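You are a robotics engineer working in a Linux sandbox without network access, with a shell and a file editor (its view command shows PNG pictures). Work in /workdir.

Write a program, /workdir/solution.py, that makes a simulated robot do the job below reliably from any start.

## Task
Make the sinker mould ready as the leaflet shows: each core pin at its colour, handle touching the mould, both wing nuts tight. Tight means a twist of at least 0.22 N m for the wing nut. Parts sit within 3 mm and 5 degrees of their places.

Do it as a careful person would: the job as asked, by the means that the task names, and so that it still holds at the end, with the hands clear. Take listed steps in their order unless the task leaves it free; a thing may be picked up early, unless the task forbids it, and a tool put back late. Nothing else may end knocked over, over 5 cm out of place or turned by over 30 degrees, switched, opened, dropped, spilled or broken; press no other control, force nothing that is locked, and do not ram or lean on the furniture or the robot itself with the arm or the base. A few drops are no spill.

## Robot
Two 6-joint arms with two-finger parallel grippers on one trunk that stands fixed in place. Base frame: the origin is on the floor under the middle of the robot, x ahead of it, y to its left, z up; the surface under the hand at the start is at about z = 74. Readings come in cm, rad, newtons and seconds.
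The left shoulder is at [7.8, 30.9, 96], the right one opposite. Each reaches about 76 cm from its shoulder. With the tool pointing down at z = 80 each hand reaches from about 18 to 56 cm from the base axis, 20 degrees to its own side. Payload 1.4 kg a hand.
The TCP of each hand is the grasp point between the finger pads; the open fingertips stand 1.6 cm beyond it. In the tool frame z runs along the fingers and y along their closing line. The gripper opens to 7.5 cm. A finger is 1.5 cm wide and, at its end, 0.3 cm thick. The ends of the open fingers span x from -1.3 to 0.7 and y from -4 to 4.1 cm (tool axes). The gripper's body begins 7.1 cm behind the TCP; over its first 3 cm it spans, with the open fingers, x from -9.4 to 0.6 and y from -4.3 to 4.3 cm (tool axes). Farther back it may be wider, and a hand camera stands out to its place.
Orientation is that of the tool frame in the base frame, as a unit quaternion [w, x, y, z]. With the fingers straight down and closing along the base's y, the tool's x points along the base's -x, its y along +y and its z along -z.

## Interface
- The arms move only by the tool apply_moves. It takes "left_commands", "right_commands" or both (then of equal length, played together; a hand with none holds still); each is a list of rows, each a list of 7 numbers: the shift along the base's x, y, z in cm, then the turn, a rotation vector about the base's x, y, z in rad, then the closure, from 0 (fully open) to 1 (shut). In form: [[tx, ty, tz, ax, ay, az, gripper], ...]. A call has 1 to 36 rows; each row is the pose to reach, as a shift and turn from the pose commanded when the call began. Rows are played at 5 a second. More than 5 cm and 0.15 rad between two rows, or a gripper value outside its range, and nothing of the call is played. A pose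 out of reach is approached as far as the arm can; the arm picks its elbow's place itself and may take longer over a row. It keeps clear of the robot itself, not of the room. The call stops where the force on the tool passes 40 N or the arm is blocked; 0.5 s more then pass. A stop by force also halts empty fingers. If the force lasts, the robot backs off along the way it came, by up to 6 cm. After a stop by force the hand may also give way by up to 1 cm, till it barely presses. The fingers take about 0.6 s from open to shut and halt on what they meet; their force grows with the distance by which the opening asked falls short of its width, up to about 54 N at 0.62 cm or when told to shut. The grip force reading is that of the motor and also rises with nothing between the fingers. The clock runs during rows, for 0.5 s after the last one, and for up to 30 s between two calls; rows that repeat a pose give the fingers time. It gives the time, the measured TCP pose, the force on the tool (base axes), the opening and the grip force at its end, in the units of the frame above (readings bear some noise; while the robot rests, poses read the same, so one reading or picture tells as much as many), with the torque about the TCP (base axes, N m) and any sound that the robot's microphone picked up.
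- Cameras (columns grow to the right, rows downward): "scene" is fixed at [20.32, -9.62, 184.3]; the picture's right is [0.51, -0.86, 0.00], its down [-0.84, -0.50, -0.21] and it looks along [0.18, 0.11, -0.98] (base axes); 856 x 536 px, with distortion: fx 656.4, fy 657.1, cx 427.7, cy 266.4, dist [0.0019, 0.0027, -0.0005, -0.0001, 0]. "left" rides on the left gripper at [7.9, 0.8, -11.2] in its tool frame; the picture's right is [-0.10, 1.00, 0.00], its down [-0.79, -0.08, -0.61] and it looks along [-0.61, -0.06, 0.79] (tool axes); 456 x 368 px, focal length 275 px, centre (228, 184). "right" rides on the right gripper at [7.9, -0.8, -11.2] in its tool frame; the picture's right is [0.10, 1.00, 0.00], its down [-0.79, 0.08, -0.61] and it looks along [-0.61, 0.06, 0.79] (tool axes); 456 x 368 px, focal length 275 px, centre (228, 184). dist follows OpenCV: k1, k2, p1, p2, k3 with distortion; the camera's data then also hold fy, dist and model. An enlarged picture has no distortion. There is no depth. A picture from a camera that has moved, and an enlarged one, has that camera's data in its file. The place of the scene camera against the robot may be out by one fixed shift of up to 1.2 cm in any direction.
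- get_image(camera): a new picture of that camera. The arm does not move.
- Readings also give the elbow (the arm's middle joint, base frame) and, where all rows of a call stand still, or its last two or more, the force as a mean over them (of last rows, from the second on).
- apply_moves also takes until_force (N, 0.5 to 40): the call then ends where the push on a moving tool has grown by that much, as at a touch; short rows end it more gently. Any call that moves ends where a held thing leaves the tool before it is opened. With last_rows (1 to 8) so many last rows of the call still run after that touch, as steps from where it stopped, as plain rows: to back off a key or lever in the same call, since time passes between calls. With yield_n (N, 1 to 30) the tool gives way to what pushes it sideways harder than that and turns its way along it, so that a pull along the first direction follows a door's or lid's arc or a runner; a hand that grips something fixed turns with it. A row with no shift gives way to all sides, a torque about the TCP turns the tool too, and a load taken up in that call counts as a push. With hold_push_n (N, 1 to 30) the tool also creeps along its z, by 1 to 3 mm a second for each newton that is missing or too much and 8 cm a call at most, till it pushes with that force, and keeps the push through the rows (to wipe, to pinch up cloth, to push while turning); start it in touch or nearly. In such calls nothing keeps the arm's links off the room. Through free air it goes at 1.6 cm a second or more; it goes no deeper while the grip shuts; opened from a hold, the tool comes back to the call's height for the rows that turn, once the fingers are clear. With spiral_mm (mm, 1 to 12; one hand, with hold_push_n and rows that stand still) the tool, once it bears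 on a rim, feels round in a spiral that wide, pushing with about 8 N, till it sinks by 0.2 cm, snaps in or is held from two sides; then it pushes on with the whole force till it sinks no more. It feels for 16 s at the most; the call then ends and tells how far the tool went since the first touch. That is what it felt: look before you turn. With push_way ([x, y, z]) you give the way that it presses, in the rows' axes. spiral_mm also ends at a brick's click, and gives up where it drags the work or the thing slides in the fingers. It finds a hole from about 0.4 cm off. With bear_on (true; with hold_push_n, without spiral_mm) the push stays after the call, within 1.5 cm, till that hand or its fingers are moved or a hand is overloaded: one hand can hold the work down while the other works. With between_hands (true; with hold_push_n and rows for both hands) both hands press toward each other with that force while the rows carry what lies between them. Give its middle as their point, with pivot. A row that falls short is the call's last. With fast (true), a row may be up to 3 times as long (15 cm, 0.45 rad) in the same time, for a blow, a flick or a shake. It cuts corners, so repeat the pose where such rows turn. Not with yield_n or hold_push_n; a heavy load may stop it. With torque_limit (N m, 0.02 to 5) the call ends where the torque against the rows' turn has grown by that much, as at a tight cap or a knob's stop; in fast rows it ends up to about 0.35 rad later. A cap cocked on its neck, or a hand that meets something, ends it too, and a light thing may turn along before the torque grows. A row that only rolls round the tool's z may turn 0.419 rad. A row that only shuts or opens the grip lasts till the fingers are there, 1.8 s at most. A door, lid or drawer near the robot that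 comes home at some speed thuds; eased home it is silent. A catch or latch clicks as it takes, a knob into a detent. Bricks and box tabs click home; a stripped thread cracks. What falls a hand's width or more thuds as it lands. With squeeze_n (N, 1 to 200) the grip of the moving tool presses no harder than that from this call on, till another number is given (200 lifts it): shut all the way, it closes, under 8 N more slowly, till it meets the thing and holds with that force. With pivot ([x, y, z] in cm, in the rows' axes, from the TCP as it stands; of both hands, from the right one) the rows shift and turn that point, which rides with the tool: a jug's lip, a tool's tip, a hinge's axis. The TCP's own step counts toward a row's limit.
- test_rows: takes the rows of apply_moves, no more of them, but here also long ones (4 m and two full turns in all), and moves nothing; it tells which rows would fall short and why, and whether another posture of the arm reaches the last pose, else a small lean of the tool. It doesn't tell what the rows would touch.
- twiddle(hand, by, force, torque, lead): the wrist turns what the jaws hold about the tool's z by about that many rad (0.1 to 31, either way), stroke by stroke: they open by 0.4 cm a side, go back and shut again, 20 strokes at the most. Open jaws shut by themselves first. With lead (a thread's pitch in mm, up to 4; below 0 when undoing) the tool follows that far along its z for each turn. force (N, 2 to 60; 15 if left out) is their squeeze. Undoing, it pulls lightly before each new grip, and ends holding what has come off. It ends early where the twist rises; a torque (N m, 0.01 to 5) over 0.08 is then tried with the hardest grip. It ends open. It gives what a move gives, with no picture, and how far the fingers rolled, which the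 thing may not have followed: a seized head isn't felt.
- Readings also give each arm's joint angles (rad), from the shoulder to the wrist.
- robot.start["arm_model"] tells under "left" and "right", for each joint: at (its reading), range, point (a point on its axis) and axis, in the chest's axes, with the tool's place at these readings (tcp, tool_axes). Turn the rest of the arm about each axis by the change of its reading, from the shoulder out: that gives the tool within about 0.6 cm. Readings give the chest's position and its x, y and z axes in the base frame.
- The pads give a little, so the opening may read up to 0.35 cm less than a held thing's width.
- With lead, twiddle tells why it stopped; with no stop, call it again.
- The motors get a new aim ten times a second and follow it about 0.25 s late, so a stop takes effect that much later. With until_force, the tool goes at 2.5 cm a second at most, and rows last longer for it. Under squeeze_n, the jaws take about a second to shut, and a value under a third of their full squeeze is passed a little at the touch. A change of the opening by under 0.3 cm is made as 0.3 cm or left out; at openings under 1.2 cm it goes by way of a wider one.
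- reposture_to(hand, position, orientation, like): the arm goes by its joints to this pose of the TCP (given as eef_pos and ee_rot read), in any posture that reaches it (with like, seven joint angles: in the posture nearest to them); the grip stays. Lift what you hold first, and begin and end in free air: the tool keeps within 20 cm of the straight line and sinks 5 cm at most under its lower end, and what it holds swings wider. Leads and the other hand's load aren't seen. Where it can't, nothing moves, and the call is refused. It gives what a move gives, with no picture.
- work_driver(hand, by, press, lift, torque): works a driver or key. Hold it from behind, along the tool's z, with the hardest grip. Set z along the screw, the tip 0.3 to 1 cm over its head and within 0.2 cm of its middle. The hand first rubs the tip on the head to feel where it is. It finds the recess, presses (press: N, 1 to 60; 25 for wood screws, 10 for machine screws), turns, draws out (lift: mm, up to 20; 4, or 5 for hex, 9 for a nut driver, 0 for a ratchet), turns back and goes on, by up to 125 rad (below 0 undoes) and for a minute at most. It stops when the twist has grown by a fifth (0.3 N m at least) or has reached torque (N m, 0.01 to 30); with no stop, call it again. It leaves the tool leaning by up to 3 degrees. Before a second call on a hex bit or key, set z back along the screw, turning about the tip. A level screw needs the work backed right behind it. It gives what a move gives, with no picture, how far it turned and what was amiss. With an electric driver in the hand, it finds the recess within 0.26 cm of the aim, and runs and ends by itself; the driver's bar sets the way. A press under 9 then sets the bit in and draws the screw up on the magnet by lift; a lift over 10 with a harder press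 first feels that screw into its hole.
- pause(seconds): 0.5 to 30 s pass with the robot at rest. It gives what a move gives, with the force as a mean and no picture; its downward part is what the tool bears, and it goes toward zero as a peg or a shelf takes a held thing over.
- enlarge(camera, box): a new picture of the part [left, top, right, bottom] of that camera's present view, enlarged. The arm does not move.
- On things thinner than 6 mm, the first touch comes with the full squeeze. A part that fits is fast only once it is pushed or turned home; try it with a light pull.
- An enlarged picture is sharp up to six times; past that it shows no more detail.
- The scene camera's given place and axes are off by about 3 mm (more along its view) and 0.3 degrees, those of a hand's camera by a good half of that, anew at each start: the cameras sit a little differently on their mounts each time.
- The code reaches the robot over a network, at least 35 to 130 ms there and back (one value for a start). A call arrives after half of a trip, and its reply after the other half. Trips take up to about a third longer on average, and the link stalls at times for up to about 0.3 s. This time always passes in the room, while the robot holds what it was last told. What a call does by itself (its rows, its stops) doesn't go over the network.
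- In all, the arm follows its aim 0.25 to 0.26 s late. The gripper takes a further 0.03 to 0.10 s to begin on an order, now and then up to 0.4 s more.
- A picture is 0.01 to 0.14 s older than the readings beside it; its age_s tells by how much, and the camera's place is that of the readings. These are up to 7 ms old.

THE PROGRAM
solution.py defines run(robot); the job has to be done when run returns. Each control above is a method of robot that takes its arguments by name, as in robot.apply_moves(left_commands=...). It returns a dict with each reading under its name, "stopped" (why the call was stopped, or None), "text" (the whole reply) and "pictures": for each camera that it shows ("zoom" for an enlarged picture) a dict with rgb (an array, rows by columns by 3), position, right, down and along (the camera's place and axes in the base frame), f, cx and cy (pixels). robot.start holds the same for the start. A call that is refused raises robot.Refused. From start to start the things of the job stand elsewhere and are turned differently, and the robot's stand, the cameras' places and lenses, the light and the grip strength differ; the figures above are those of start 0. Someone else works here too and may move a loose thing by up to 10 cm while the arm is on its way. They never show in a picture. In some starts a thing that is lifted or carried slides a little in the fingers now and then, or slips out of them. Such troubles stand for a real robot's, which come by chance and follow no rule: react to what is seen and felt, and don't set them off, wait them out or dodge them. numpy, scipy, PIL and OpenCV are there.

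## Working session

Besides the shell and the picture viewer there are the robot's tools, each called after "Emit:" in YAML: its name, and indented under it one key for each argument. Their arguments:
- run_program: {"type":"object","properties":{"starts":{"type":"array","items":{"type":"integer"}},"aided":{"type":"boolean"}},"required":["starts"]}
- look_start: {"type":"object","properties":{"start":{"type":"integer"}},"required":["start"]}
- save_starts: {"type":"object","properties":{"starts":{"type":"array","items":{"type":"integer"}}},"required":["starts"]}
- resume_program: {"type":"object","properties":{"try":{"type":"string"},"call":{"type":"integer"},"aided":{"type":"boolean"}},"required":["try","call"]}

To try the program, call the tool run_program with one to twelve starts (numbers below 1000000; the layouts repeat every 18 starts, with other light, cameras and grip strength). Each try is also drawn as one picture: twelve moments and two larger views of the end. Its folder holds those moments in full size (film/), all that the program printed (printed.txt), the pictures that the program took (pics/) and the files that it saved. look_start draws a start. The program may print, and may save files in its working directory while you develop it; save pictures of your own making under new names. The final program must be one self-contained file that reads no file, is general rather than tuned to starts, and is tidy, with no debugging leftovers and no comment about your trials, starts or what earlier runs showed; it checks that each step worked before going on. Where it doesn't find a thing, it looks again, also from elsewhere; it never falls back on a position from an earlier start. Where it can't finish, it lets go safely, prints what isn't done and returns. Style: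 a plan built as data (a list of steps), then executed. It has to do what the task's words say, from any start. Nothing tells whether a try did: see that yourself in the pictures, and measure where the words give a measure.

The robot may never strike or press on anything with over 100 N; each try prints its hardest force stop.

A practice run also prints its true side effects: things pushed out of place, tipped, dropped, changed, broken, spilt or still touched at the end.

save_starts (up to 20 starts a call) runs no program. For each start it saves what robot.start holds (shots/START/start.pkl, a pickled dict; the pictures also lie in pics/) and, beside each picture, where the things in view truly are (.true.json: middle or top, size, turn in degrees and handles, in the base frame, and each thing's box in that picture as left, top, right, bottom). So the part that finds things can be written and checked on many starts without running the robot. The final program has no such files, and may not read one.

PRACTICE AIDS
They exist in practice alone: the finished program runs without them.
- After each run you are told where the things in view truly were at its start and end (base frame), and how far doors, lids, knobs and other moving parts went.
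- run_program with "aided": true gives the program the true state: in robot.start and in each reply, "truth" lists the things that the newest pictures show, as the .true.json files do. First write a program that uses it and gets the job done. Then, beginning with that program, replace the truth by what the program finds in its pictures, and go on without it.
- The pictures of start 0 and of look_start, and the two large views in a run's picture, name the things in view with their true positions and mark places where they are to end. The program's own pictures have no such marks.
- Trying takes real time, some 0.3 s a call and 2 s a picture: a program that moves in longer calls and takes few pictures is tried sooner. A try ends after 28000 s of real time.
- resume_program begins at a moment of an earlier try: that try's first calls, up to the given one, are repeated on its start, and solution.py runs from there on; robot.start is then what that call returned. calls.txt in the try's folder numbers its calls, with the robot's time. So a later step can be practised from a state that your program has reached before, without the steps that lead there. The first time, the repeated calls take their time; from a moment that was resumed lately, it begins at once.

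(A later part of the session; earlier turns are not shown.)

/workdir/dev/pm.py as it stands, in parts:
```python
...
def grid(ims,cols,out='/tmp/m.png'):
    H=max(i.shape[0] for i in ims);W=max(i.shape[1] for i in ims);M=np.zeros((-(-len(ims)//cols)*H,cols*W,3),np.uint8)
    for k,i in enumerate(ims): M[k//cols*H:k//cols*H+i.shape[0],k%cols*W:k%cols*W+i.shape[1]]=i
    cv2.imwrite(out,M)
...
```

```bash
cd /workdir/dev; cat lib0.py lib1.py edges0.py armfit.py mont.py; cat ../solution.py; ls ../runs
```

```text
import numpy as np, pickle, time
from scipy.spatial.transform import Rotation as Rot
np.set_printoptions(precision=3,suppress=True,linewidth=160)
def Rq(q): return Rot.from_quat([q[1],q[2],q[3],q[0]]).as_matrix()
def Rv(v): return Rot.from_rotvec(v).as_matrix()
def logR(R): return Rot.from_matrix(R).as_rotvec()
DOWN=np.diag([-1.,1,-1])
def tool(yaw=0,pitch=0,roll=0):
    "degrees; pitch>0 fingers lean forward"
    y,p,r=np.radians([yaw,pitch,roll])
    return Rv([0,0,y])@Rv([0,-p,0])@Rv([0,0,r])@DOWN
class B:
    def __init__(s,robot):
        s.r=robot; s.last=robot.start; s.g={'left':0,'right':0}; s.log=[]
        s.cmd={h:s.pose(h) for h in s.g}
        s.truth=robot.start.get('truth')
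    def pose(s,h): return np.array(s.last[h+'_eef_pos']),Rq(s.last[h+'_ee_rot'])
    def rows(s,h,rows,**k):
        r=s.r.apply_moves(**{h+'_commands':[[float(x) for x in w] for w in rows]},**k); s.last=r
        p,R=s.cmd[h]; s.cmd[h]=(p+np.array(rows[-1][:3]),Rv(rows[-1][3:6])@R)
        s.g[h]=rows[-1][6]
        for l in r['text'].split('\n'):
            if not l.startswith(('left_','right_','chest','time_s','left joints','right joints')): print('   !',l)
        return r
    def shift(s,h,d,w=(0,0,0),g=None,step=3,hold=0,**k):
        d=np.array(d,float);w=np.array(w,float)
        n=max(1,int(np.ceil(max(np.linalg.norm(d)/step,np.linalg.norm(w)/0.12))))
        g=s.g[h] if g is None else g
        return s.rows(h,[[*(d*min(i,n)/n),*(w*min(i,n)/n),g] for i in range(1,n+1+hold)],**k)
    def go(s,h,p,R,g=None,it=1,**k):
        for i in range(it):
            p0,R0=s.pose(h)
            s.shift(h,np.array(p)-p0,logR(R@R0.T),g,**k)
            p1,R1=s.pose(h)
            print(h,'go err',p1-p,np.degrees(logR(R1@R.T)),'cmd-read',s.cmd[h][0]-p1,'F',s.last[h+'_force'])
    def pic(s,cam,box=None,tag=''):
        r=s.r.get_image(camera=cam) if box is None else s.r.enlarge(camera=cam,box=[int(b) for b in box])
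        p=r['pictures'][cam if box is None else 'zoom']
        s.log.append(dict(tag=tag,cam=cam,box=box,pic=p,state={k:v for k,v in s.last.items() if k!='pictures'},truth=r.get('truth')))
        return p
    def save(s,name='log.pkl'): pickle.dump(s.log,open(name,'wb'))
def proj(p,X):
    d=np.asarray(X,float)-p['position']
    z=d@p['along']
    return np.stack([p['cx']+p['f']*(d@p['right'])/z,p['cy']+p['f']*(d@p['down'])/z],-1)
def ik(h,p,R):
    s=1 if h=='left' else -1
    W=np.asarray(p)-16.63*R[:,2]-4.4*R[:,0]-[6,30*s,96]
    a=np.arctan2(W[1],W[0]);Q=Rv([0,0,-a])@R;z=Q[:,2]
    pitch=np.arctan2(z[0],-z[2]);side=np.arcsin(z[1])
    r=np.hypot(W[0],W[1])-2-7.4*np.sin(pitch);hh=W[2]+7.4*np.cos(pitch);D=np.hypot(r,hh)
    if D>50.8: return None
    fa=np.hypot(24.5,6);up=np.arctan2(hh,r)+np.arccos((26.4**2+D*D-fa*fa)/(2*26.4*D))
    fo=np.arctan2(hh-26.4*np.sin(up),r-26.4*np.cos(up))-np.arctan2(6,24.5)
    Q=(Rv([0,-pitch,0])@Rv([side,0,0])@DOWN).T@Q
    q=np.array([-s*a,np.pi/2-up,np.pi/2-(fo-(up-np.pi/2)),np.pi/2+fo-(np.pi/2-up)*0-pitch-0,side,np.arctan2(Q[1,0],Q[0,0])])
    return q
import sys,pickle,time; sys.path.insert(0,'/workdir/dev')
from p10_geom import *
from lib0 import Rq,tool
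exec(open('/workdir/dev/p20_arm.py').read())
np.set_printoptions(precision=2,suppress=True,linewidth=170)
class A:
    def __init__(s,robot,h):
        s.r=robot;s.h=h;s.last=robot.start;s.cmd=s.T();s.g=0
    def T(s): return frame(s.last[s.h+'_eef_pos'],Rq(s.last[s.h+'_ee_rot']))
    def q(s):
        q0=inverse(s.h,s.T())[0];j=s.last[s.h+'_joint angles'];k=SIDE[s.h]
        qj=vec(-k*j[0],j[1],j[3]-np.pi/2,j[4]-np.pi/2,k*(j[5]-np.pi/2),-k*j[6])
        J=jacobian(s.h,qj);w=np.r_[[1/.005**2]*3,[1/.0008**2]*3]
        return qj+np.linalg.solve(J.T@(J*w[:,None])+np.eye(6)/.0004**2,J.T@(w*gap(s.T(),forward(s.h,qj)[0])))
    def play(s,Ts,**k):
        rows=[[*map(float,gap(T,s.cmd)),s.g] for T in Ts]
        s.last=s.r.apply_moves(**{s.h+'_commands':rows},**k);s.cmd=Ts[-1];return s.last
    def playq(s,qs,**k): return s.play([forward(s.h,q)[0] for q in qs],**k)
    def go(s,T):
        d=gap(T,s.cmd);n=int(max(norm(d[:3])/3,norm(d[3:])/.12))+1
        return s.play([nudge(s.cmd,d*(i+1)/n) for i in range(n)])
from p10_geom import *
class Shape:
    def __init__(s):
        s.rows=[]; s.rods=[]; s.boxes=[]; s.caps=[]
    def line(s,a,b,n1,n2=None,side=None,col=None,w=1,step=.2,n=None):
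        a,b=np.array(a,float),np.array(b,float)
        n=n or max(2,int(round(norm(b-a)/step)))
        for t in (np.arange(n)+.5)/n:
            s.rows.append(np.r_[a+(b-a)*t,unit(b-a),n1,n1 if n2 is None else n2,(0,0,0) if side is None else side,(0,0,0) if col is None else col,w])
    def ring(s,c,r,axis=EZ,col=None,w=1,n=20,outer=False,arc=None,ry=None):
        u=unit(np.cross(EY if abs(axis[1])<.9 else EZ,axis)); v=np.cross(axis,u)
        ry=ry or r
        for a in (np.arange(n)+.5)/n*2*np.pi:
            e=u*np.cos(a)+v*np.sin(a)
            if arc is not None and not arc(e): continue
            s.rows.append(np.r_[np.array(c)+r*u*np.cos(a)+ry*v*np.sin(a),unit(-r*u*np.sin(a)+ry*v*np.cos(a)),axis,e if outer else axis,-e,(0,0,0) if col is None else col,w])
    def done(s):
        s.E=np.array(s.rows); return s
def hidden(eye,P,boxes,caps):
    d=P-eye; L=np.linalg.norm(d,axis=1); d=d/L[:,None]; h=np.zeros(len(P),bool)
    dd=np.where(abs(d)<1e-9,1e-9,d)
    for lo,hi in boxes:
        t1=(np.array(lo)-eye)/dd;t2=(np.array(hi)-eye)/dd
        tn=np.minimum(t1,t2).max(1);tf=np.maximum(t1,t2).min(1)
        h|=(tn<tf)&(tn<L-.02)&(tf>0)
    return h
def prep(rgb,s=0.8):
    return cv2.GaussianBlur(rgb.astype(np.float32),(0,0),s)
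def project(p,X): return np.stack([p['cx']+p['f']*X[...,0]/X[...,2],p['cy']+p['f']*X[...,1]/X[...,2]],-1)
def visible(sh,T,p):
    E=sh.E; eye=inv(T)[:3,3]; v=unit(eye-E[:,:3])
    ok=(np.maximum((v*E[:,6:9]).sum(1),(v*E[:,9:12]).sum(1))>.12)&~hidden(eye,E[:,:3],sh.boxes,sh.caps)
    u=project(p,apply(T,E[:,:3])); H,W=p['rgb'].shape[:2]
    return ok&(u[:,0]>3)&(u[:,0]<W-4)&(u[:,1]>3)&(u[:,1]<H-4)
def search(img,p,T,E,L,off=-.5):
    u=project(p,apply(T,E[:,:3])); t=unit(project(p,apply(T,E[:,:3]+.01*E[:,3:6]))-u); n=t[:,::-1]*[1,-1]
    sd=project(p,apply(T,E[:,:3]+.01*E[:,12:15]))-u
    n=n*np.where((n*sd).sum(1)<0,-1,1)[:,None]
    k=np.arange(-L-1,L+1.01,.5); pr=0
    for j in(-1.5,0,1.5):
        g=(u[:,None]+k[None,:,None]*n[:,None]+j*t[:,None]+off).astype(np.float32)
        pr=pr+cv2.remap(img,g[...,0],g[...,1],cv2.INTER_LINEAR,borderMode=cv2.BORDER_REPLICATE)/3
    g=pr[:,2:]-pr[:,:-2];k=k[1:-1]
    col=E[:,15:18]; m=np.where((abs(col).sum(1)>0)[:,None],np.maximum((g*unit(col)[:,None]).sum(2),0),np.linalg.norm(g,axis=2))
    pk=(m[:,1:-1]>m[:,:-2])&(m[:,1:-1]>=m[:,2:])
    sc=pk*m[:,1:-1]*np.exp(-.5*(k[1:-1]/(L*.7))**2)
    i=sc.argmax(1)+1;r=np.arange(len(u));a,b,c=m[r,i-1],m[r,i],m[r,i+1]
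    d=k[i]+.25*(a-c)/np.minimum(a-2*b+c,-1e-6)
    return u+n*d[:,None],n,np.where(sc.max(1)>0,b,0)
def camT(p): return frame(p['position'],np.array([p['right'],p['down'],p['along']]).T)
def ortho(T):
    U,_,V=np.linalg.svd(T[:3,:3]);return frame(T[:3,3],U@V)
def shift_search(img,p,T,E,R=40):
    gx=cv2.Sobel(img,cv2.CV_32F,1,0)/8;gy=cv2.Sobel(img,cv2.CV_32F,0,1)/8
    u=project(p,apply(T,E[:,:3])); t=unit(project(p,apply(T,E[:,:3]+.01*E[:,3:6]))-u); n=t[:,::-1]*[1,-1]
    pad=lambda a:np.pad(a,((R+1,R+1),(R+1,R+1),(0,0)))
    gx,gy=pad(gx),pad(gy);S=0
    for (x,y),(a,b) in zip(np.round(u).astype(int),n):
        S=S+np.minimum(np.linalg.norm(a*gx[y+1:y+2*R+2,x+1:x+2*R+2]+b*gy[y+1:y+2*R+2,x+1:x+2*R+2],axis=2),12)
    S=cv2.GaussianBlur(S,(0,0),1.5)
    y,x=np.unravel_index(S.argmax(),S.shape);c=u.mean(0)
    ray=lambda w:unit([(w[0]-p['cx'])/p['f'],(w[1]-p['cy'])/p['f'],1])
    return frame(R=turn_between(ray(c),ray(c+[x-R,y-R])))@T,S.max()/len(u)
def jac(p,T,P,n):
    X=apply(T,P);f=p['f'];z=X[:,2]
    g=np.stack([n[:,0]*f/z,n[:,1]*f/z,-f*(n[:,0]*X[:,0]+n[:,1]*X[:,1])/z**2],1)
    return np.hstack([g,np.cross(X-T[:3,3],g)])
def refine(img,p,T,sh,Ls=(8,5,3,2,2),pri=(1,1,1,.03,.03,.03),mask=None):
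    T0=T
    for L in Ls:
        ok=visible(sh,T,p)
        if mask is not None: ok&=mask(project(p,apply(T,sh.E[:,:3])))
        E=sh.E[ok];m,n,s=search(img,p,T,E,L)
        for it in range(4):
            r=((m-project(p,apply(T,E[:,:3])))*n).sum(1);J=jac(p,T,E[:,:3],n)
            w=E[:,18]*np.minimum(s/15,1)/(1+(r/(L*.25))**2)**2
            W=np.diag(1/np.array(pri)**2)
            T=nudge(T,np.linalg.solve(J.T@(J*w[:,None])+W,J.T@(w*r)+W@gap(T0,T)))
    return T,ok,m,n,s,r
def draw(p,T,sh,sc=1):
    im=cv2.resize(p['rgb'][...,::-1],None,fx=sc,fy=sc,interpolation=cv2.INTER_CUBIC).copy()
    for u in project(p,apply(T,sh.E[visible(sh,T,p),:3])): cv2.circle(im,tuple(int(x) for x in (u*sc-.5)*16),12,(0,255,0),-1,cv2.LINE_AA,4)
    return im
import sys,pickle; sys.path.insert(0,'/workdir/dev')
from p10_geom import *
exec(open('/workdir/dev/p20_arm.py').read())
from scipy.optimize import least_squares
np.set_printoptions(precision=2,suppress=True,linewidth=170)
D=pickle.load(open('/tmp/armerr.pkl','rb'))
def grav(h,q):
    T,ax=forward(h,q)
    ms=[((ax[1][0]+ax[2][0])/2,1.2,1),((ax[2][0]+ax[3][0])/2,1.0,2),(ax[3][0]*.5+ax[4][0]*.5,.45,3),(ax[4][0],.35,4),(apply(T,(-4.4,0,-10)),.75,5)]
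    return np.array([sum(np.cross(c-p,[0,0,-9.81*m])@a for c,m,k in ms if k>=j)/100 for j,(p,a) in enumerate(ax)])
for st,res in D.items():
    for r in res:
        r['qq'],_=inverse(r['h'],r['tool']); assert np.allclose(forward(r['h'],r['qq'])[0],r['tool'],atol=1e-6)
        r['qc'],_=inverse(r['h'],frame(*r['cmd'])); r['g']=grav(r['h'],r['qq'])
    for mode in ('off','sag','sag+sign'):
        def f(x,det=False):
            W=nudge(res[0]['W'],vec(x[0],x[1],0,0,0,x[2]));o=[];dq=[]
            for r in res:
                y=x[3:27] if r['h']=='left' else x[27:]
                q=r['qq']+y[:6]
                if 'sag' in mode:q=q+y[12:18]*r['g']
                if 'lag' in mode:q=q+y[18:24]*(r['qc']-r['qq'])
                if 'sign' in mode:q=q+y[18:24]*np.tanh((r['qc']-r['qq'])/.003)
                Tt=W@inv(r['T'])@inv(nudge(inv(r['tool'])@r['C'],y[6:12]))
                d=gap(Tt,forward(r['h'],q)[0]);o.append(d*[1,1,1,20,20,20]);dq.append(inverse(r['h'],Tt)[0]-q)
            if det:return np.array(o),np.array(dq)
            pri=np.r_[1,1,.02,np.tile([.05]*6+[.2]*3+[.004]*3+[.02]*6+[1]*6,2)]
            return np.r_[np.ravel(o)/.05,x/pri]
        x=np.zeros(51);J=np.array([(f(x+1e-5*e)-f(x))/1e-5 for e in np.eye(51)]).T
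        for it in range(8):
            r_=f(x);w=np.ones(len(r_));w[:360]=np.repeat(1/(1+(r_[:360].reshape(-1,6)**2).mean(1)/4),6);x=x-np.linalg.solve(J.T@(J*w[:,None]),J.T@(w*r_))
        o,dq=f(x,True);o=o[w[:360:6]>0]
        print(st,mode,'rms mm',15*np.median(abs(o[:30]),0),15*np.median(abs(o[30:]),0),'W',x[:3])
        if mode!='off':
          for y in(x[3:27],x[27:]):print('   off',np.degrees(y[:6]),'cam',y[6:9],np.degrees(y[9:12]),'sag',np.degrees(y[12:18]),'lag',y[18:]*(57.3 if 'sign' in mode else 1))
    print(' cmd-read std deg',np.degrees([r['qc']-r['qq'] for r in res]).std(0),np.degrees([r['qc']-r['qq'] for r in res]).mean(0), 'g',np.mean([r['g'] for r in res],0),np.std([r['g'] for r in res],0))

    if st==14:
        for r,d in list(zip(res,dq))[:14]: print(np.degrees(r['qc']-r['qq']),np.degrees(d),gap(frame(*r['cmd']),r['tool'])[:3])
import sys,cv2,numpy as np
# mont.py out cols scale files...
out,cols,sc=sys.argv[1],int(sys.argv[2]),float(sys.argv[3])
ims=[]
for f in sys.argv[4:]:
    im=cv2.imread(f)
    if im is None: print('missing',f); continue
    im=cv2.resize(im,None,fx=sc,fy=sc,interpolation=cv2.INTER_CUBIC if sc>1 else cv2.INTER_AREA)
    cv2.putText(im,f.split('/')[-1][:-4],(3,14),0,0.5,(0,255,255),1)
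    ims.append(im)
H=max(i.shape[0] for i in ims);W=max(i.shape[1] for i in ims)
rows=-(-len(ims)//cols)
M=np.zeros((rows*H,cols*W,3),np.uint8)
for k,i in enumerate(ims): M[k//cols*H:k//cols*H+i.shape[0],k%cols*W:k%cols*W+i.shape[1]]=i
cv2.imwrite(out,M)
import sys,os; sys.path.insert(0,'/workdir/dev')
from lib0 import *
import io,contextlib
def run(robot):
  b=B(robot)
  T=robot.start['truth']
  with contextlib.redirect_stdout(io.StringIO()):
    for h,s in(('left',1),('right',-1)):
        b.go(h,[33,s*35,92],tool())
        for g in(0,.35,.7):
            b.shift(h,[0,0,0],g=g,hold=3); b.pic(h,[114,100,342,284],'finger')
        b.shift(h,[0,0,0],g=0,hold=3)
    b.log[0]['truth0']=T
    def look(h,c,tag,R,d=17,zoom=4):
        cam=np.array(c)-d*R@np.array([-.4,0,.917]); p=cam-R@[7.9,0,-11.2]
        if ik(h,p,R) is None: return
        b.go(h,p,R,it=2); p=b.pic(h,tag=tag+' wide'); u=proj(p,c); w,hh=228/zoom,184/zoom
        u=np.clip(u,[w,hh],[456-w,368-hh]); b.pic(h,[u[0]-w,u[1]-hh,u[0]+w,u[1]+hh],tag); b.log[-1]['c']=c
    for t in T:
        n=t['name']
        if n in('wing nut','thick washer','brass dowel') or ('core' in n and t['centre'][1]<26):
            h='right' if n in('wing nut','thick washer') else 'left'
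            for yaw,pi in((-40,0),(40,20)): look(h,t['centre'],n,tool(yaw,pi),d=21,zoom=2.5 if 'core' in n else 3.5)
  for h,s in(('left',1),('right',-1)): b.go(h,[33,s*35,92],tool())
  b.save()
  t=[t for t in T if t['name']=='sinker mould'][0]; c=np.array(t['centre'])
  b.go('right',[c[0]-3,c[1]-18,84],tool(0,10),g=1);b.go('right',[c[0]+1,c[1]-16.5,78],tool(0,10),it=2)
  for i in range(6):
      b.shift('right',[0,1.5,0]);print(b.pose('right')[0],b.last['right_force'],[t['centre']+[t['yaw']] for t in b.last['truth'] if t['name']=='sinker mould'])
  b.shift('right',[0,-6,0]);b.shift('right',[0,0,8])
002_start0
003_start14
004_start13
004_start14
004_start2
004_start7
004_start8
005_start14
005_start3
005_start4
006_start14
007_start14
008_start14
009_start14
009_start2
009_start8
010_start0
010_start16
```

View /workdir/start0/pics/000_scene.png

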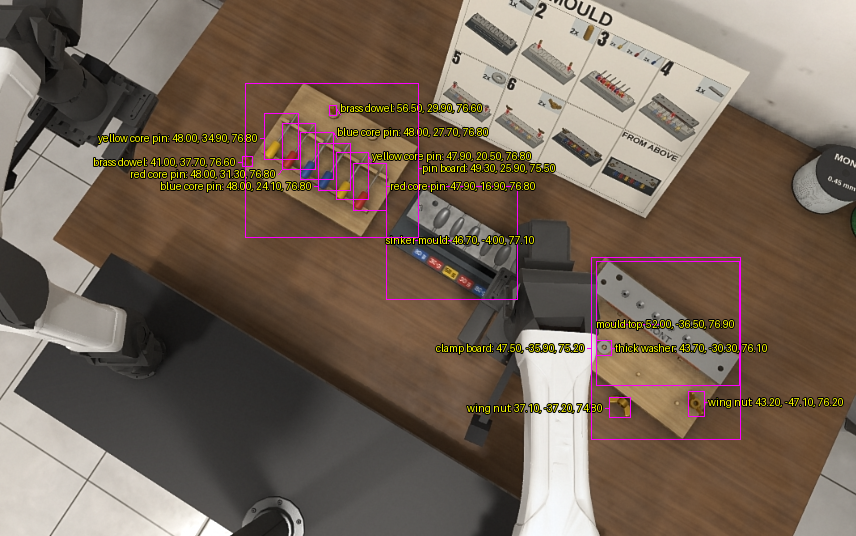

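```bash
cd /workdir/dev; cat > /tmp/v.py <<'E'
from pm import *
for st in (0,16):
    L=pickle.load(open(f'/workdir/runs/010_start{st}/log.pkl','rb'))
    print([(i,l['tag'],l['cam']) for i,l in enumerate(L)])
    ims=[l['pic']['rgb'][...,::-1] for l in L if l['box'] is not None and l['tag']!='finger']
    grid([cv2.resize(i,None,fx=.8,fy=.8) for i in ims],4,f'/tmp/m{st}.png')
    if st==0:
        grid([l['pic']['rgb'][...,::-1] for l in L if l['tag']=='finger'],3,'/tmp/f.png')
        for t in L[0]['truth0']: print(t)
E
PYTHONPATH=. python /tmp/v.py
```

```text
Traceback (most recent call last):
  File "/tmp/v.py", line 1, in <module>
    from pm import *
  File "/workdir/dev/pm.py", line 5, in <module>
    from p10_geom import *
  File "/workdir/dev/p10_geom.py", line 3, in <module>
    import cv2
ModuleNotFoundError: No module named 'cv2'
```

View /tmp/m0.png

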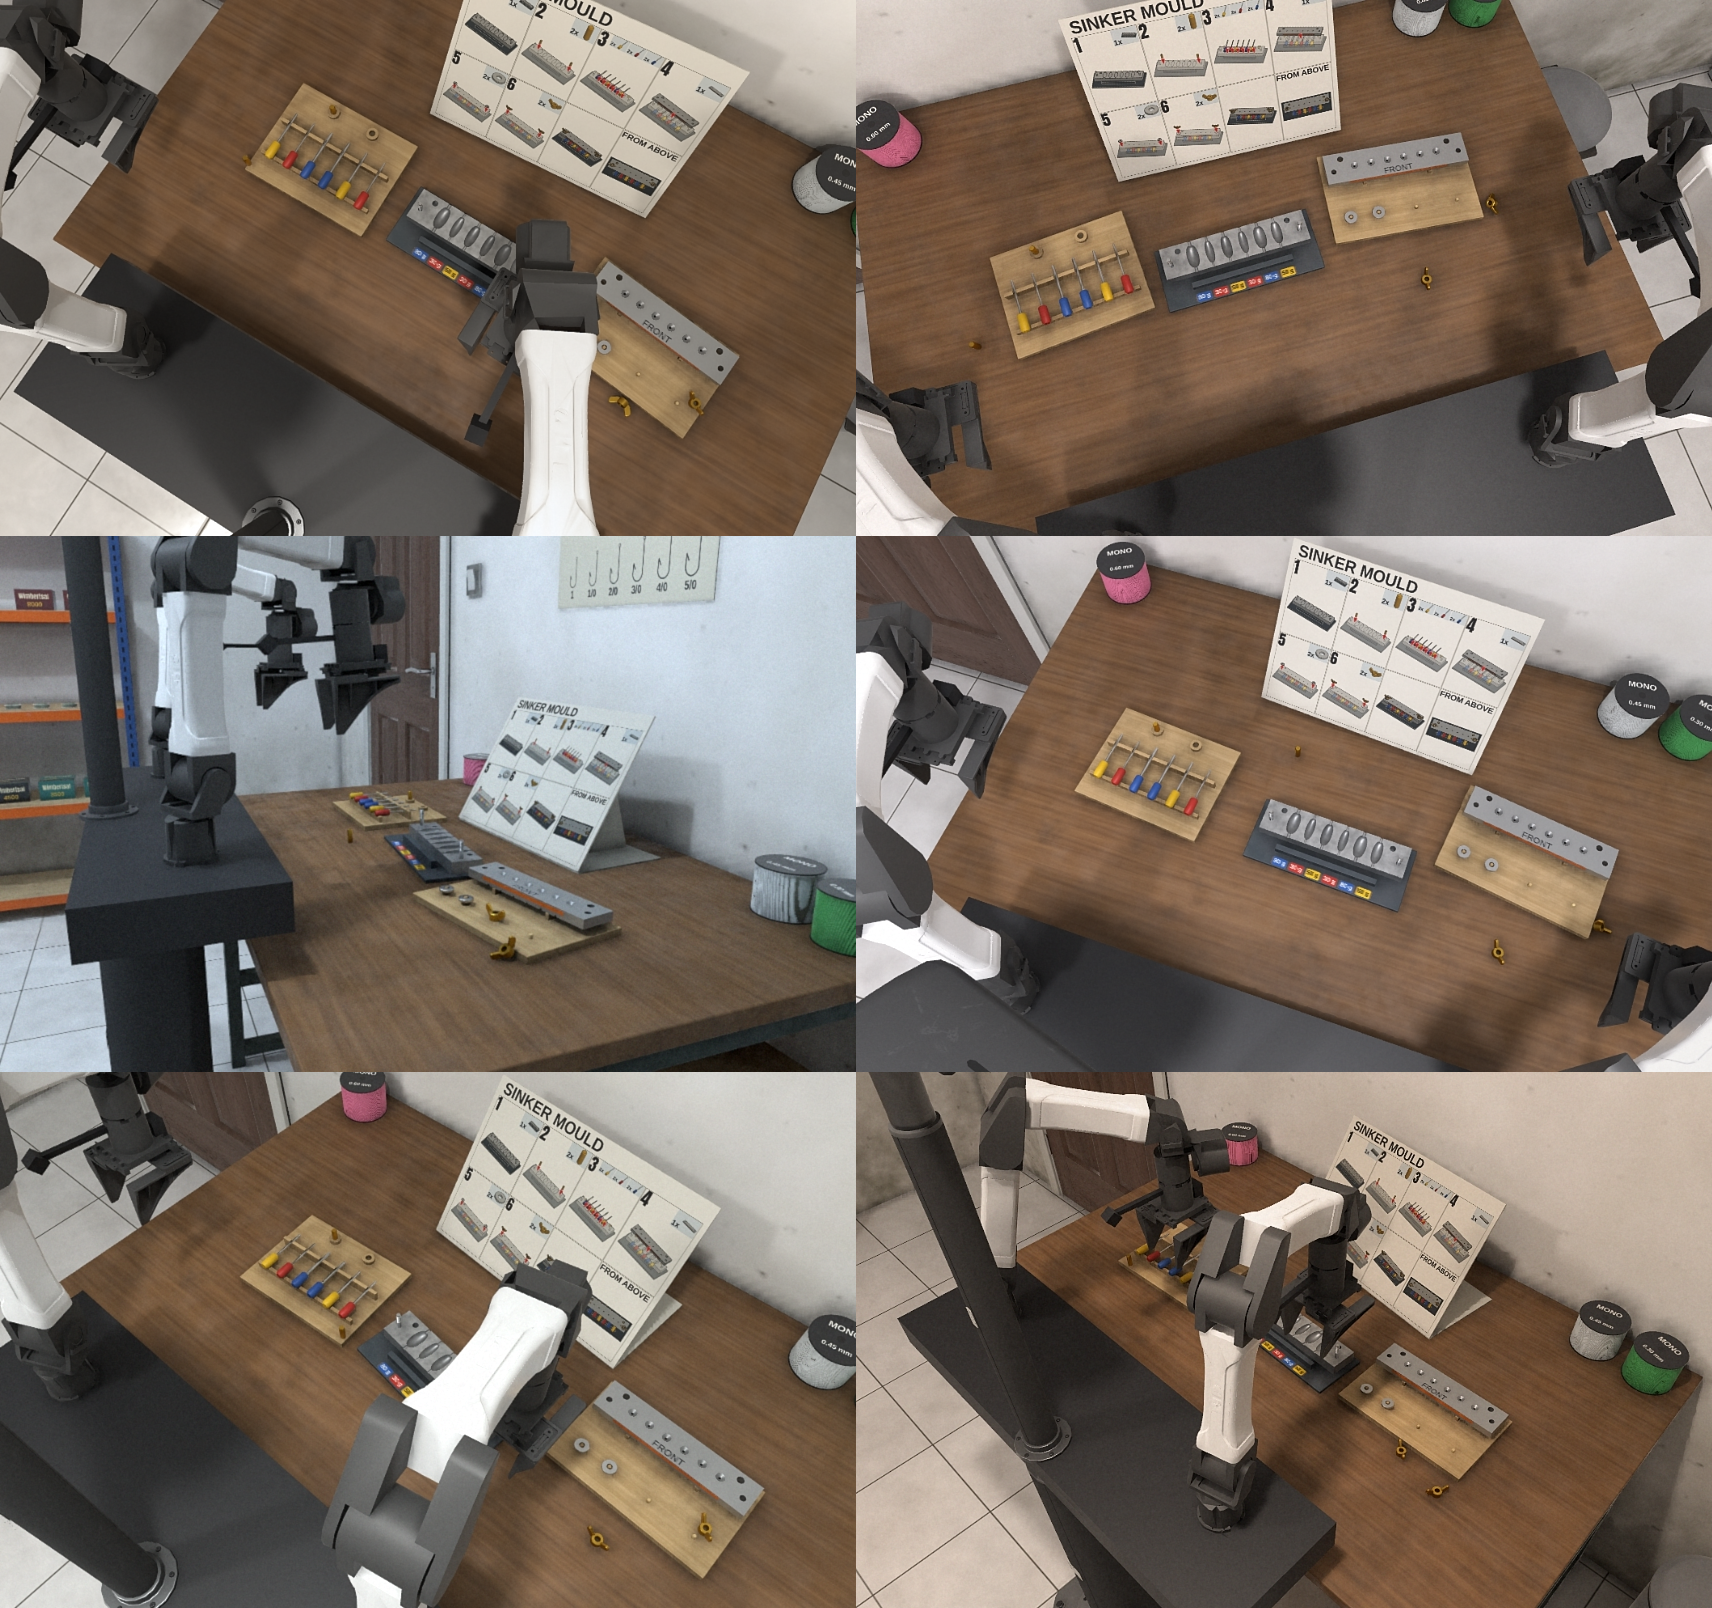

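View /tmp/f.png

```text
The path /tmp/f.png does not exist. Please provide a valid path.
```

```bash
cd /workdir/dev; echo $PYTHONPATH; cat > /workdir/dev/r <<'E'
#!/bin/bash
PYTHONPATH=/workdir/dev:$PYTHONPATH exec python "$@"
E
chmod +x r; ./r /tmp/v.py
```

```text
[(0, 'finger', 'left'), (1, 'finger', 'left'), (2, 'finger', 'left'), (3, 'finger', 'right'), (4, 'finger', 'right'), (5, 'finger', 'right'), (6, 'red core pin wide', 'left'), (7, 'red core pin', 'left'), (8, 'red core pin wide', 'left'), (9, 'red core pin', 'left'), (10, 'blue core pin wide', 'left'), (11, 'blue core pin', 'left'), (12, 'blue core pin wide', 'left'), (13, 'blue core pin', 'left'), (14, 'yellow core pin wide', 'left'), (15, 'yellow core pin', 'left'), (16, 'yellow core pin wide', 'left'), (17, 'yellow core pin', 'left'), (18, 'brass dowel wide', 'left'), (19, 'brass dowel', 'left'), (20, 'brass dowel wide', 'left'), (21, 'brass dowel', 'left'), (22, 'brass dowel wide', 'left'), (23, 'brass dowel', 'left'), (24, 'thick washer wide', 'right'), (25, 'thick washer', 'right'), (26, 'thick washer wide', 'right'), (27, 'thick washer', 'right'), (28, 'thick washer wide', 'right'), (29, 'thick washer', 'right'), (30, 'thick washer wide', 'right'), (31, 'thick washer', 'right'), (32, 'wing nut wide', 'right'), (33, 'wing nut', 'right'), (34, 'wing nut wide', 'right'), (35, 'wing nut', 'right'), (36, 'wing nut wide', 'right'), (37, 'wing nut', 'right'), (38, 'wing nut wide', 'right'), (39, 'wing nut', 'right')]
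{'name': 'sinker mould', 'centre': [46.7, -4.0, 77.1], 'size': [28.0, 11.4, 6.3], 'yaw': -92.0, 'tilt': 0, 'foot_top_z': [74.0, 80.3]}
{'name': 'blue core pin', 'centre': [48.0, 27.7, 76.8], 'size': [1.5, 9.4, 1.5], 'yaw': -90.0, 'tilt': 0, 'foot_top_z': [76.0, 77.5]}
{'name': 'red core pin', 'centre': [48.0, 31.3, 76.8], 'size': [1.5, 9.4, 1.5], 'yaw': -90.0, 'tilt': 0, 'foot_top_z': [76.0, 77.5]}
{'name': 'yellow core pin', 'centre': [48.0, 34.9, 76.8], 'size': [1.5, 9.4, 1.5], 'yaw': -90.0, 'tilt': 0, 'foot_top_z': [76.0, 77.5]}
{'name': 'red core pin', 'centre': [47.9, 16.9, 76.8], 'size': [1.5, 9.4, 1.5], 'yaw': -90.0, 'tilt': 0, 'foot_top_z': [76.0, 77.5]}
{'name': 'blue core pin', 'centre': [48.0, 24.1, 76.8], 'size': [1.5, 9.4, 1.5], 'yaw': -90.0, 'tilt': 0, 'foot_top_z': [76.0, 77.5]}
{'name': 'yellow core pin', 'centre': [47.9, 20.5, 76.8], 'size': [1.5, 9.4, 1.5], 'yaw': -90.0, 'tilt': 0, 'foot_top_z': [76.0, 77.5]}
{'name': 'brass dowel', 'centre': [56.5, 29.9, 76.6], 'size': [1.0, 1.0, 2.8], 'yaw': 90.0, 'tilt': 0, 'foot_top_z': [75.2, 78.0]}
{'name': 'brass dowel', 'centre': [41.0, 37.7, 76.6], 'size': [1.0, 1.0, 2.8], 'yaw': 139.0, 'tilt': 0, 'foot_top_z': [75.2, 78.0]}
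{'name': 'mould top', 'centre': [52.0, -36.5, 76.9], 'size': [25.6, 5.6, 1.4], 'yaw': -98.0, 'tilt': 0, 'foot_top_z': [76.2, 77.6]}
{'name': 'thick washer', 'centre': [44.4, -25.3, 76.1], 'size': [2.3, 2.3, 0.4], 'yaw': 82.0, 'tilt': 0, 'foot_top_z': [75.9, 76.3]}
{'name': 'thick washer', 'centre': [43.7, -30.3, 76.1], 'size': [2.3, 2.3, 0.4], 'yaw': 82.0, 'tilt': 0, 'foot_top_z': [75.9, 76.3]}
{'name': 'wing nut', 'centre': [37.1, -37.2, 74.8], 'size': [4.1, 1.7, 1.9], 'yaw': 77.0, 'tilt': 90, 'foot_top_z': [73.6, 76.1]}
{'name': 'wing nut', 'centre': [43.2, -47.1, 76.2], 'size': [4.1, 1.7, 1.9], 'yaw': 52.0, 'tilt': 0, 'foot_top_z': [75.2, 77.1]}
{'name': 'clamp board', 'centre': [47.5, -35.9, 75.2], 'size': [27.0, 17.0, 2.4], 'yaw': -98.0, 'tilt': 0, 'foot_top_z': [74.0, 76.4]}
{'name': 'pin board', 'centre': [49.3, 25.9, 75.5], 'size': [24.0, 19.0, 3.0], 'yaw': -90.0, 'tilt': 0, 'foot_top_z': [74.0, 77.0]}
[(0, 'finger', 'left'), (1, 'finger', 'left'), (2, 'finger', 'left'), (3, 'finger', 'right'), (4, 'finger', 'right'), (5, 'finger', 'right'), (6, 'red core pin wide', 'left'), (7, 'red core pin', 'left'), (8, 'red core pin wide', 'left'), (9, 'red core pin', 'left'), (10, 'brass dowel wide', 'left'), (11, 'brass dowel', 'left'), (12, 'thick washer wide', 'right'), (13, 'thick washer', 'right'), (14, 'thick washer wide', 'right'), (15, 'thick washer', 'right'), (16, 'thick washer wide', 'right'), (17, 'thick washer', 'right'), (18, 'thick washer wide', 'right'), (19, 'thick washer', 'right'), (20, 'wing nut wide', 'right'), (21, 'wing nut', 'right'), (22, 'wing nut wide', 'right'), (23, 'wing nut', 'right'), (24, 'wing nut wide', 'right'), (25, 'wing nut', 'right'), (26, 'wing nut wide', 'right'), (27, 'wing nut', 'right')]
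```

View /tmp/m0.png

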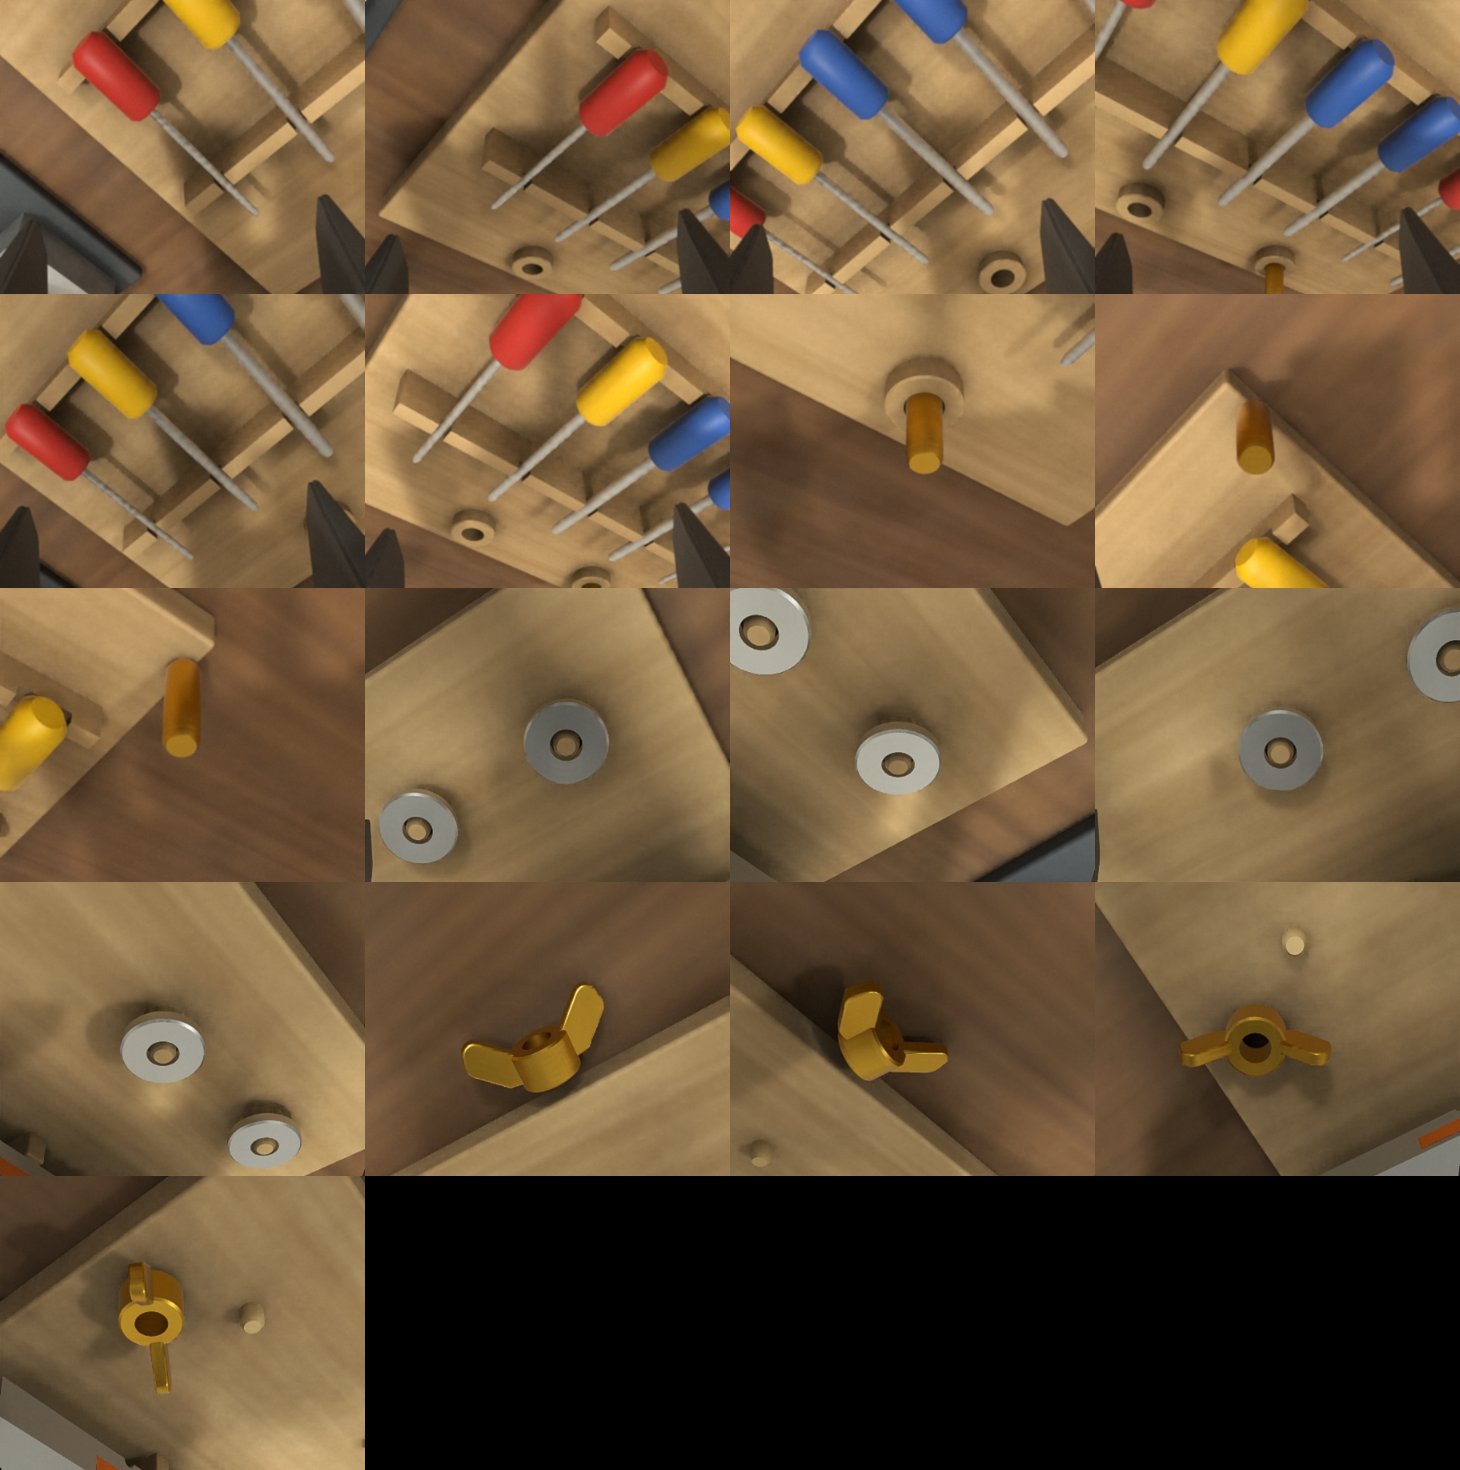

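View /tmp/f.png

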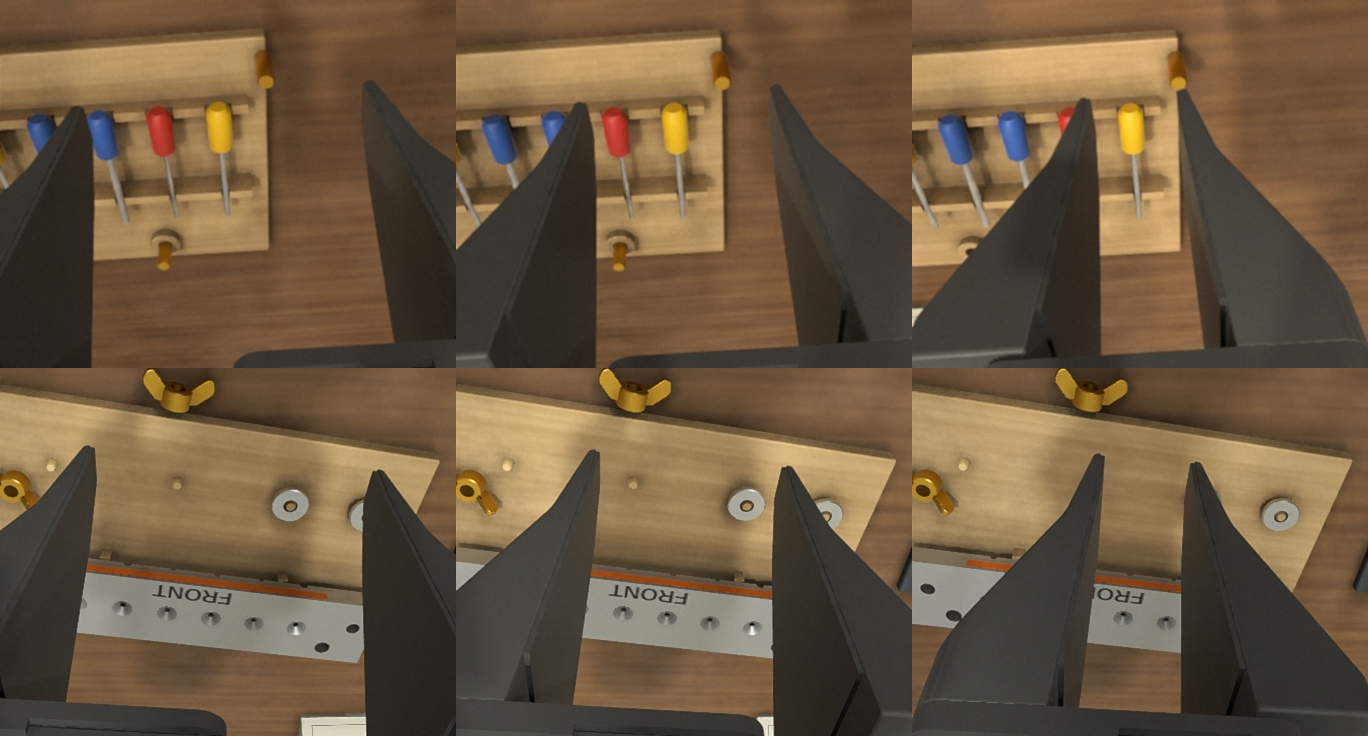

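```bash
cd /workdir/dev; cat > /tmp/v.py <<'E'
from pm import *
import json
for s in range(18):
    S=pickle.load(open(f'/workdir/shots/{s}/start.pkl','rb'))
    print(s,S['chest position'],S['arm_model']['left']['joints'][0]['point'] if 'joints' in S['arm_model']['left'] else list(S['arm_model']['left']), end=' | ')
ims=[]
for r in ('009_start2','009_start14','009_start8'):
    L=pickle.load(open(f'/workdir/runs/{r}/log.pkl','rb'))
    print([(i,l['tag']) for i,l in enumerate(L)])
L=pickle.load(open(f'/workdir/runs/010_start0/log.pkl','rb'))
ims=[cv2.resize(L[i]['pic']['rgb'][80:330,100:350,::-1],None,fx=2,fy=2,interpolation=cv2.INTER_CUBIC) for i in (33,37)]
L=pickle.load(open(f'/workdir/runs/010_start16/log.pkl','rb'))
ims+=[cv2.resize(L[i]['pic']['rgb'][80:330,100:350,::-1],None,fx=2,fy=2,interpolation=cv2.INTER_CUBIC) for i in (21,23,25,27)]
grid(ims,3)
E
./r /tmp/v.py
```

```text
0 [0.0, 0.02, 96.0] ['at', 'range', 'point', 'axis', 'slides', 'tcp', 'tool_axes'] | 1 [0.01, -0.0, 95.99] ['at', 'range', 'point', 'axis', 'slides', 'tcp', 'tool_axes'] | 2 [0.01, -0.02, 96.01] ['at', 'range', 'point', 'axis', 'slides', 'tcp', 'tool_axes'] | 3 [0.01, -0.02, 96.0] ['at', 'range', 'point', 'axis', 'slides', 'tcp', 'tool_axes'] | 4 [-0.01, 0.02, 95.99] ['at', 'range', 'point', 'axis', 'slides', 'tcp', 'tool_axes'] | 5 [0.01, -0.01, 95.99] ['at', 'range', 'point', 'axis', 'slides', 'tcp', 'tool_axes'] | 6 [0.0, 0.02, 95.99] ['at', 'range', 'point', 'axis', 'slides', 'tcp', 'tool_axes'] | 7 [-0.01, -0.01, 96.01] ['at', 'range', 'point', 'axis', 'slides', 'tcp', 'tool_axes'] | 8 [0.01, -0.0, 95.99] ['at', 'range', 'point', 'axis', 'slides', 'tcp', 'tool_axes'] | 9 [0.0, -0.0, 96.0] ['at', 'range', 'point', 'axis', 'slides', 'tcp', 'tool_axes'] | 10 [0.01, -0.01, 95.98] ['at',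 'range', 'point', 'axis', 'slides', 'tcp', 'tool_axes'] | 11 [-0.0, 0.01, 96.01] ['at', 'range', 'point', 'axis', 'slides', 'tcp', 'tool_axes'] | 12 [-0.02, -0.0, 96.01] ['at', 'range', 'point', 'axis', 'slides', 'tcp', 'tool_axes'] | 13 [0.01, 0.01, 96.0] ['at', 'range', 'point', 'axis', 'slides', 'tcp', 'tool_axes'] | 14 [-0.01, 0.01, 96.0] ['at', 'range', 'point', 'axis', 'slides', 'tcp', 'tool_axes'] | 15 [-0.01, 0.0, 96.0] ['at', 'range', 'point', 'axis', 'slides', 'tcp', 'tool_axes'] | 16 [-0.01, 0.02, 96.0] ['at', 'range', 'point', 'axis', 'slides', 'tcp', 'tool_axes'] | 17 [-0.02, -0.01, 95.99] ['at', 'range', 'point', 'axis', 'slides', 'tcp', 'tool_axes'] | [(0, ''), (1, 'wing nut'), (2, 'wing nut'), (3, 'pin board'), (4, 'pin board'), (5, 'pin board'), (6, 'clamp board'), (7, 'clamp board'), (8, 'clamp board'), (9, 'finger'), (10, 'finger'), (11, 'finger'), (12, 'finger'), (13, 'finger'), (14, 'finger'), (15, 'finger'), (16, 'finger'), (17, 'finger'), (18, 'finger')]
[(0, ''), (1, 'wing nut'), (2, 'wing nut'), (3, 'pin board'), (4, 'pin board'), (5, 'pin board'), (6, 'clamp board'), (7, 'clamp board'), (8, 'clamp board')]
[(0, ''), (1, 'wing nut'), (2, 'wing nut'), (3, 'clamp board'), (4, 'clamp board'), (5, 'clamp board'), (6, 'pin board'), (7, 'pin board'), (8, 'pin board')]
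```

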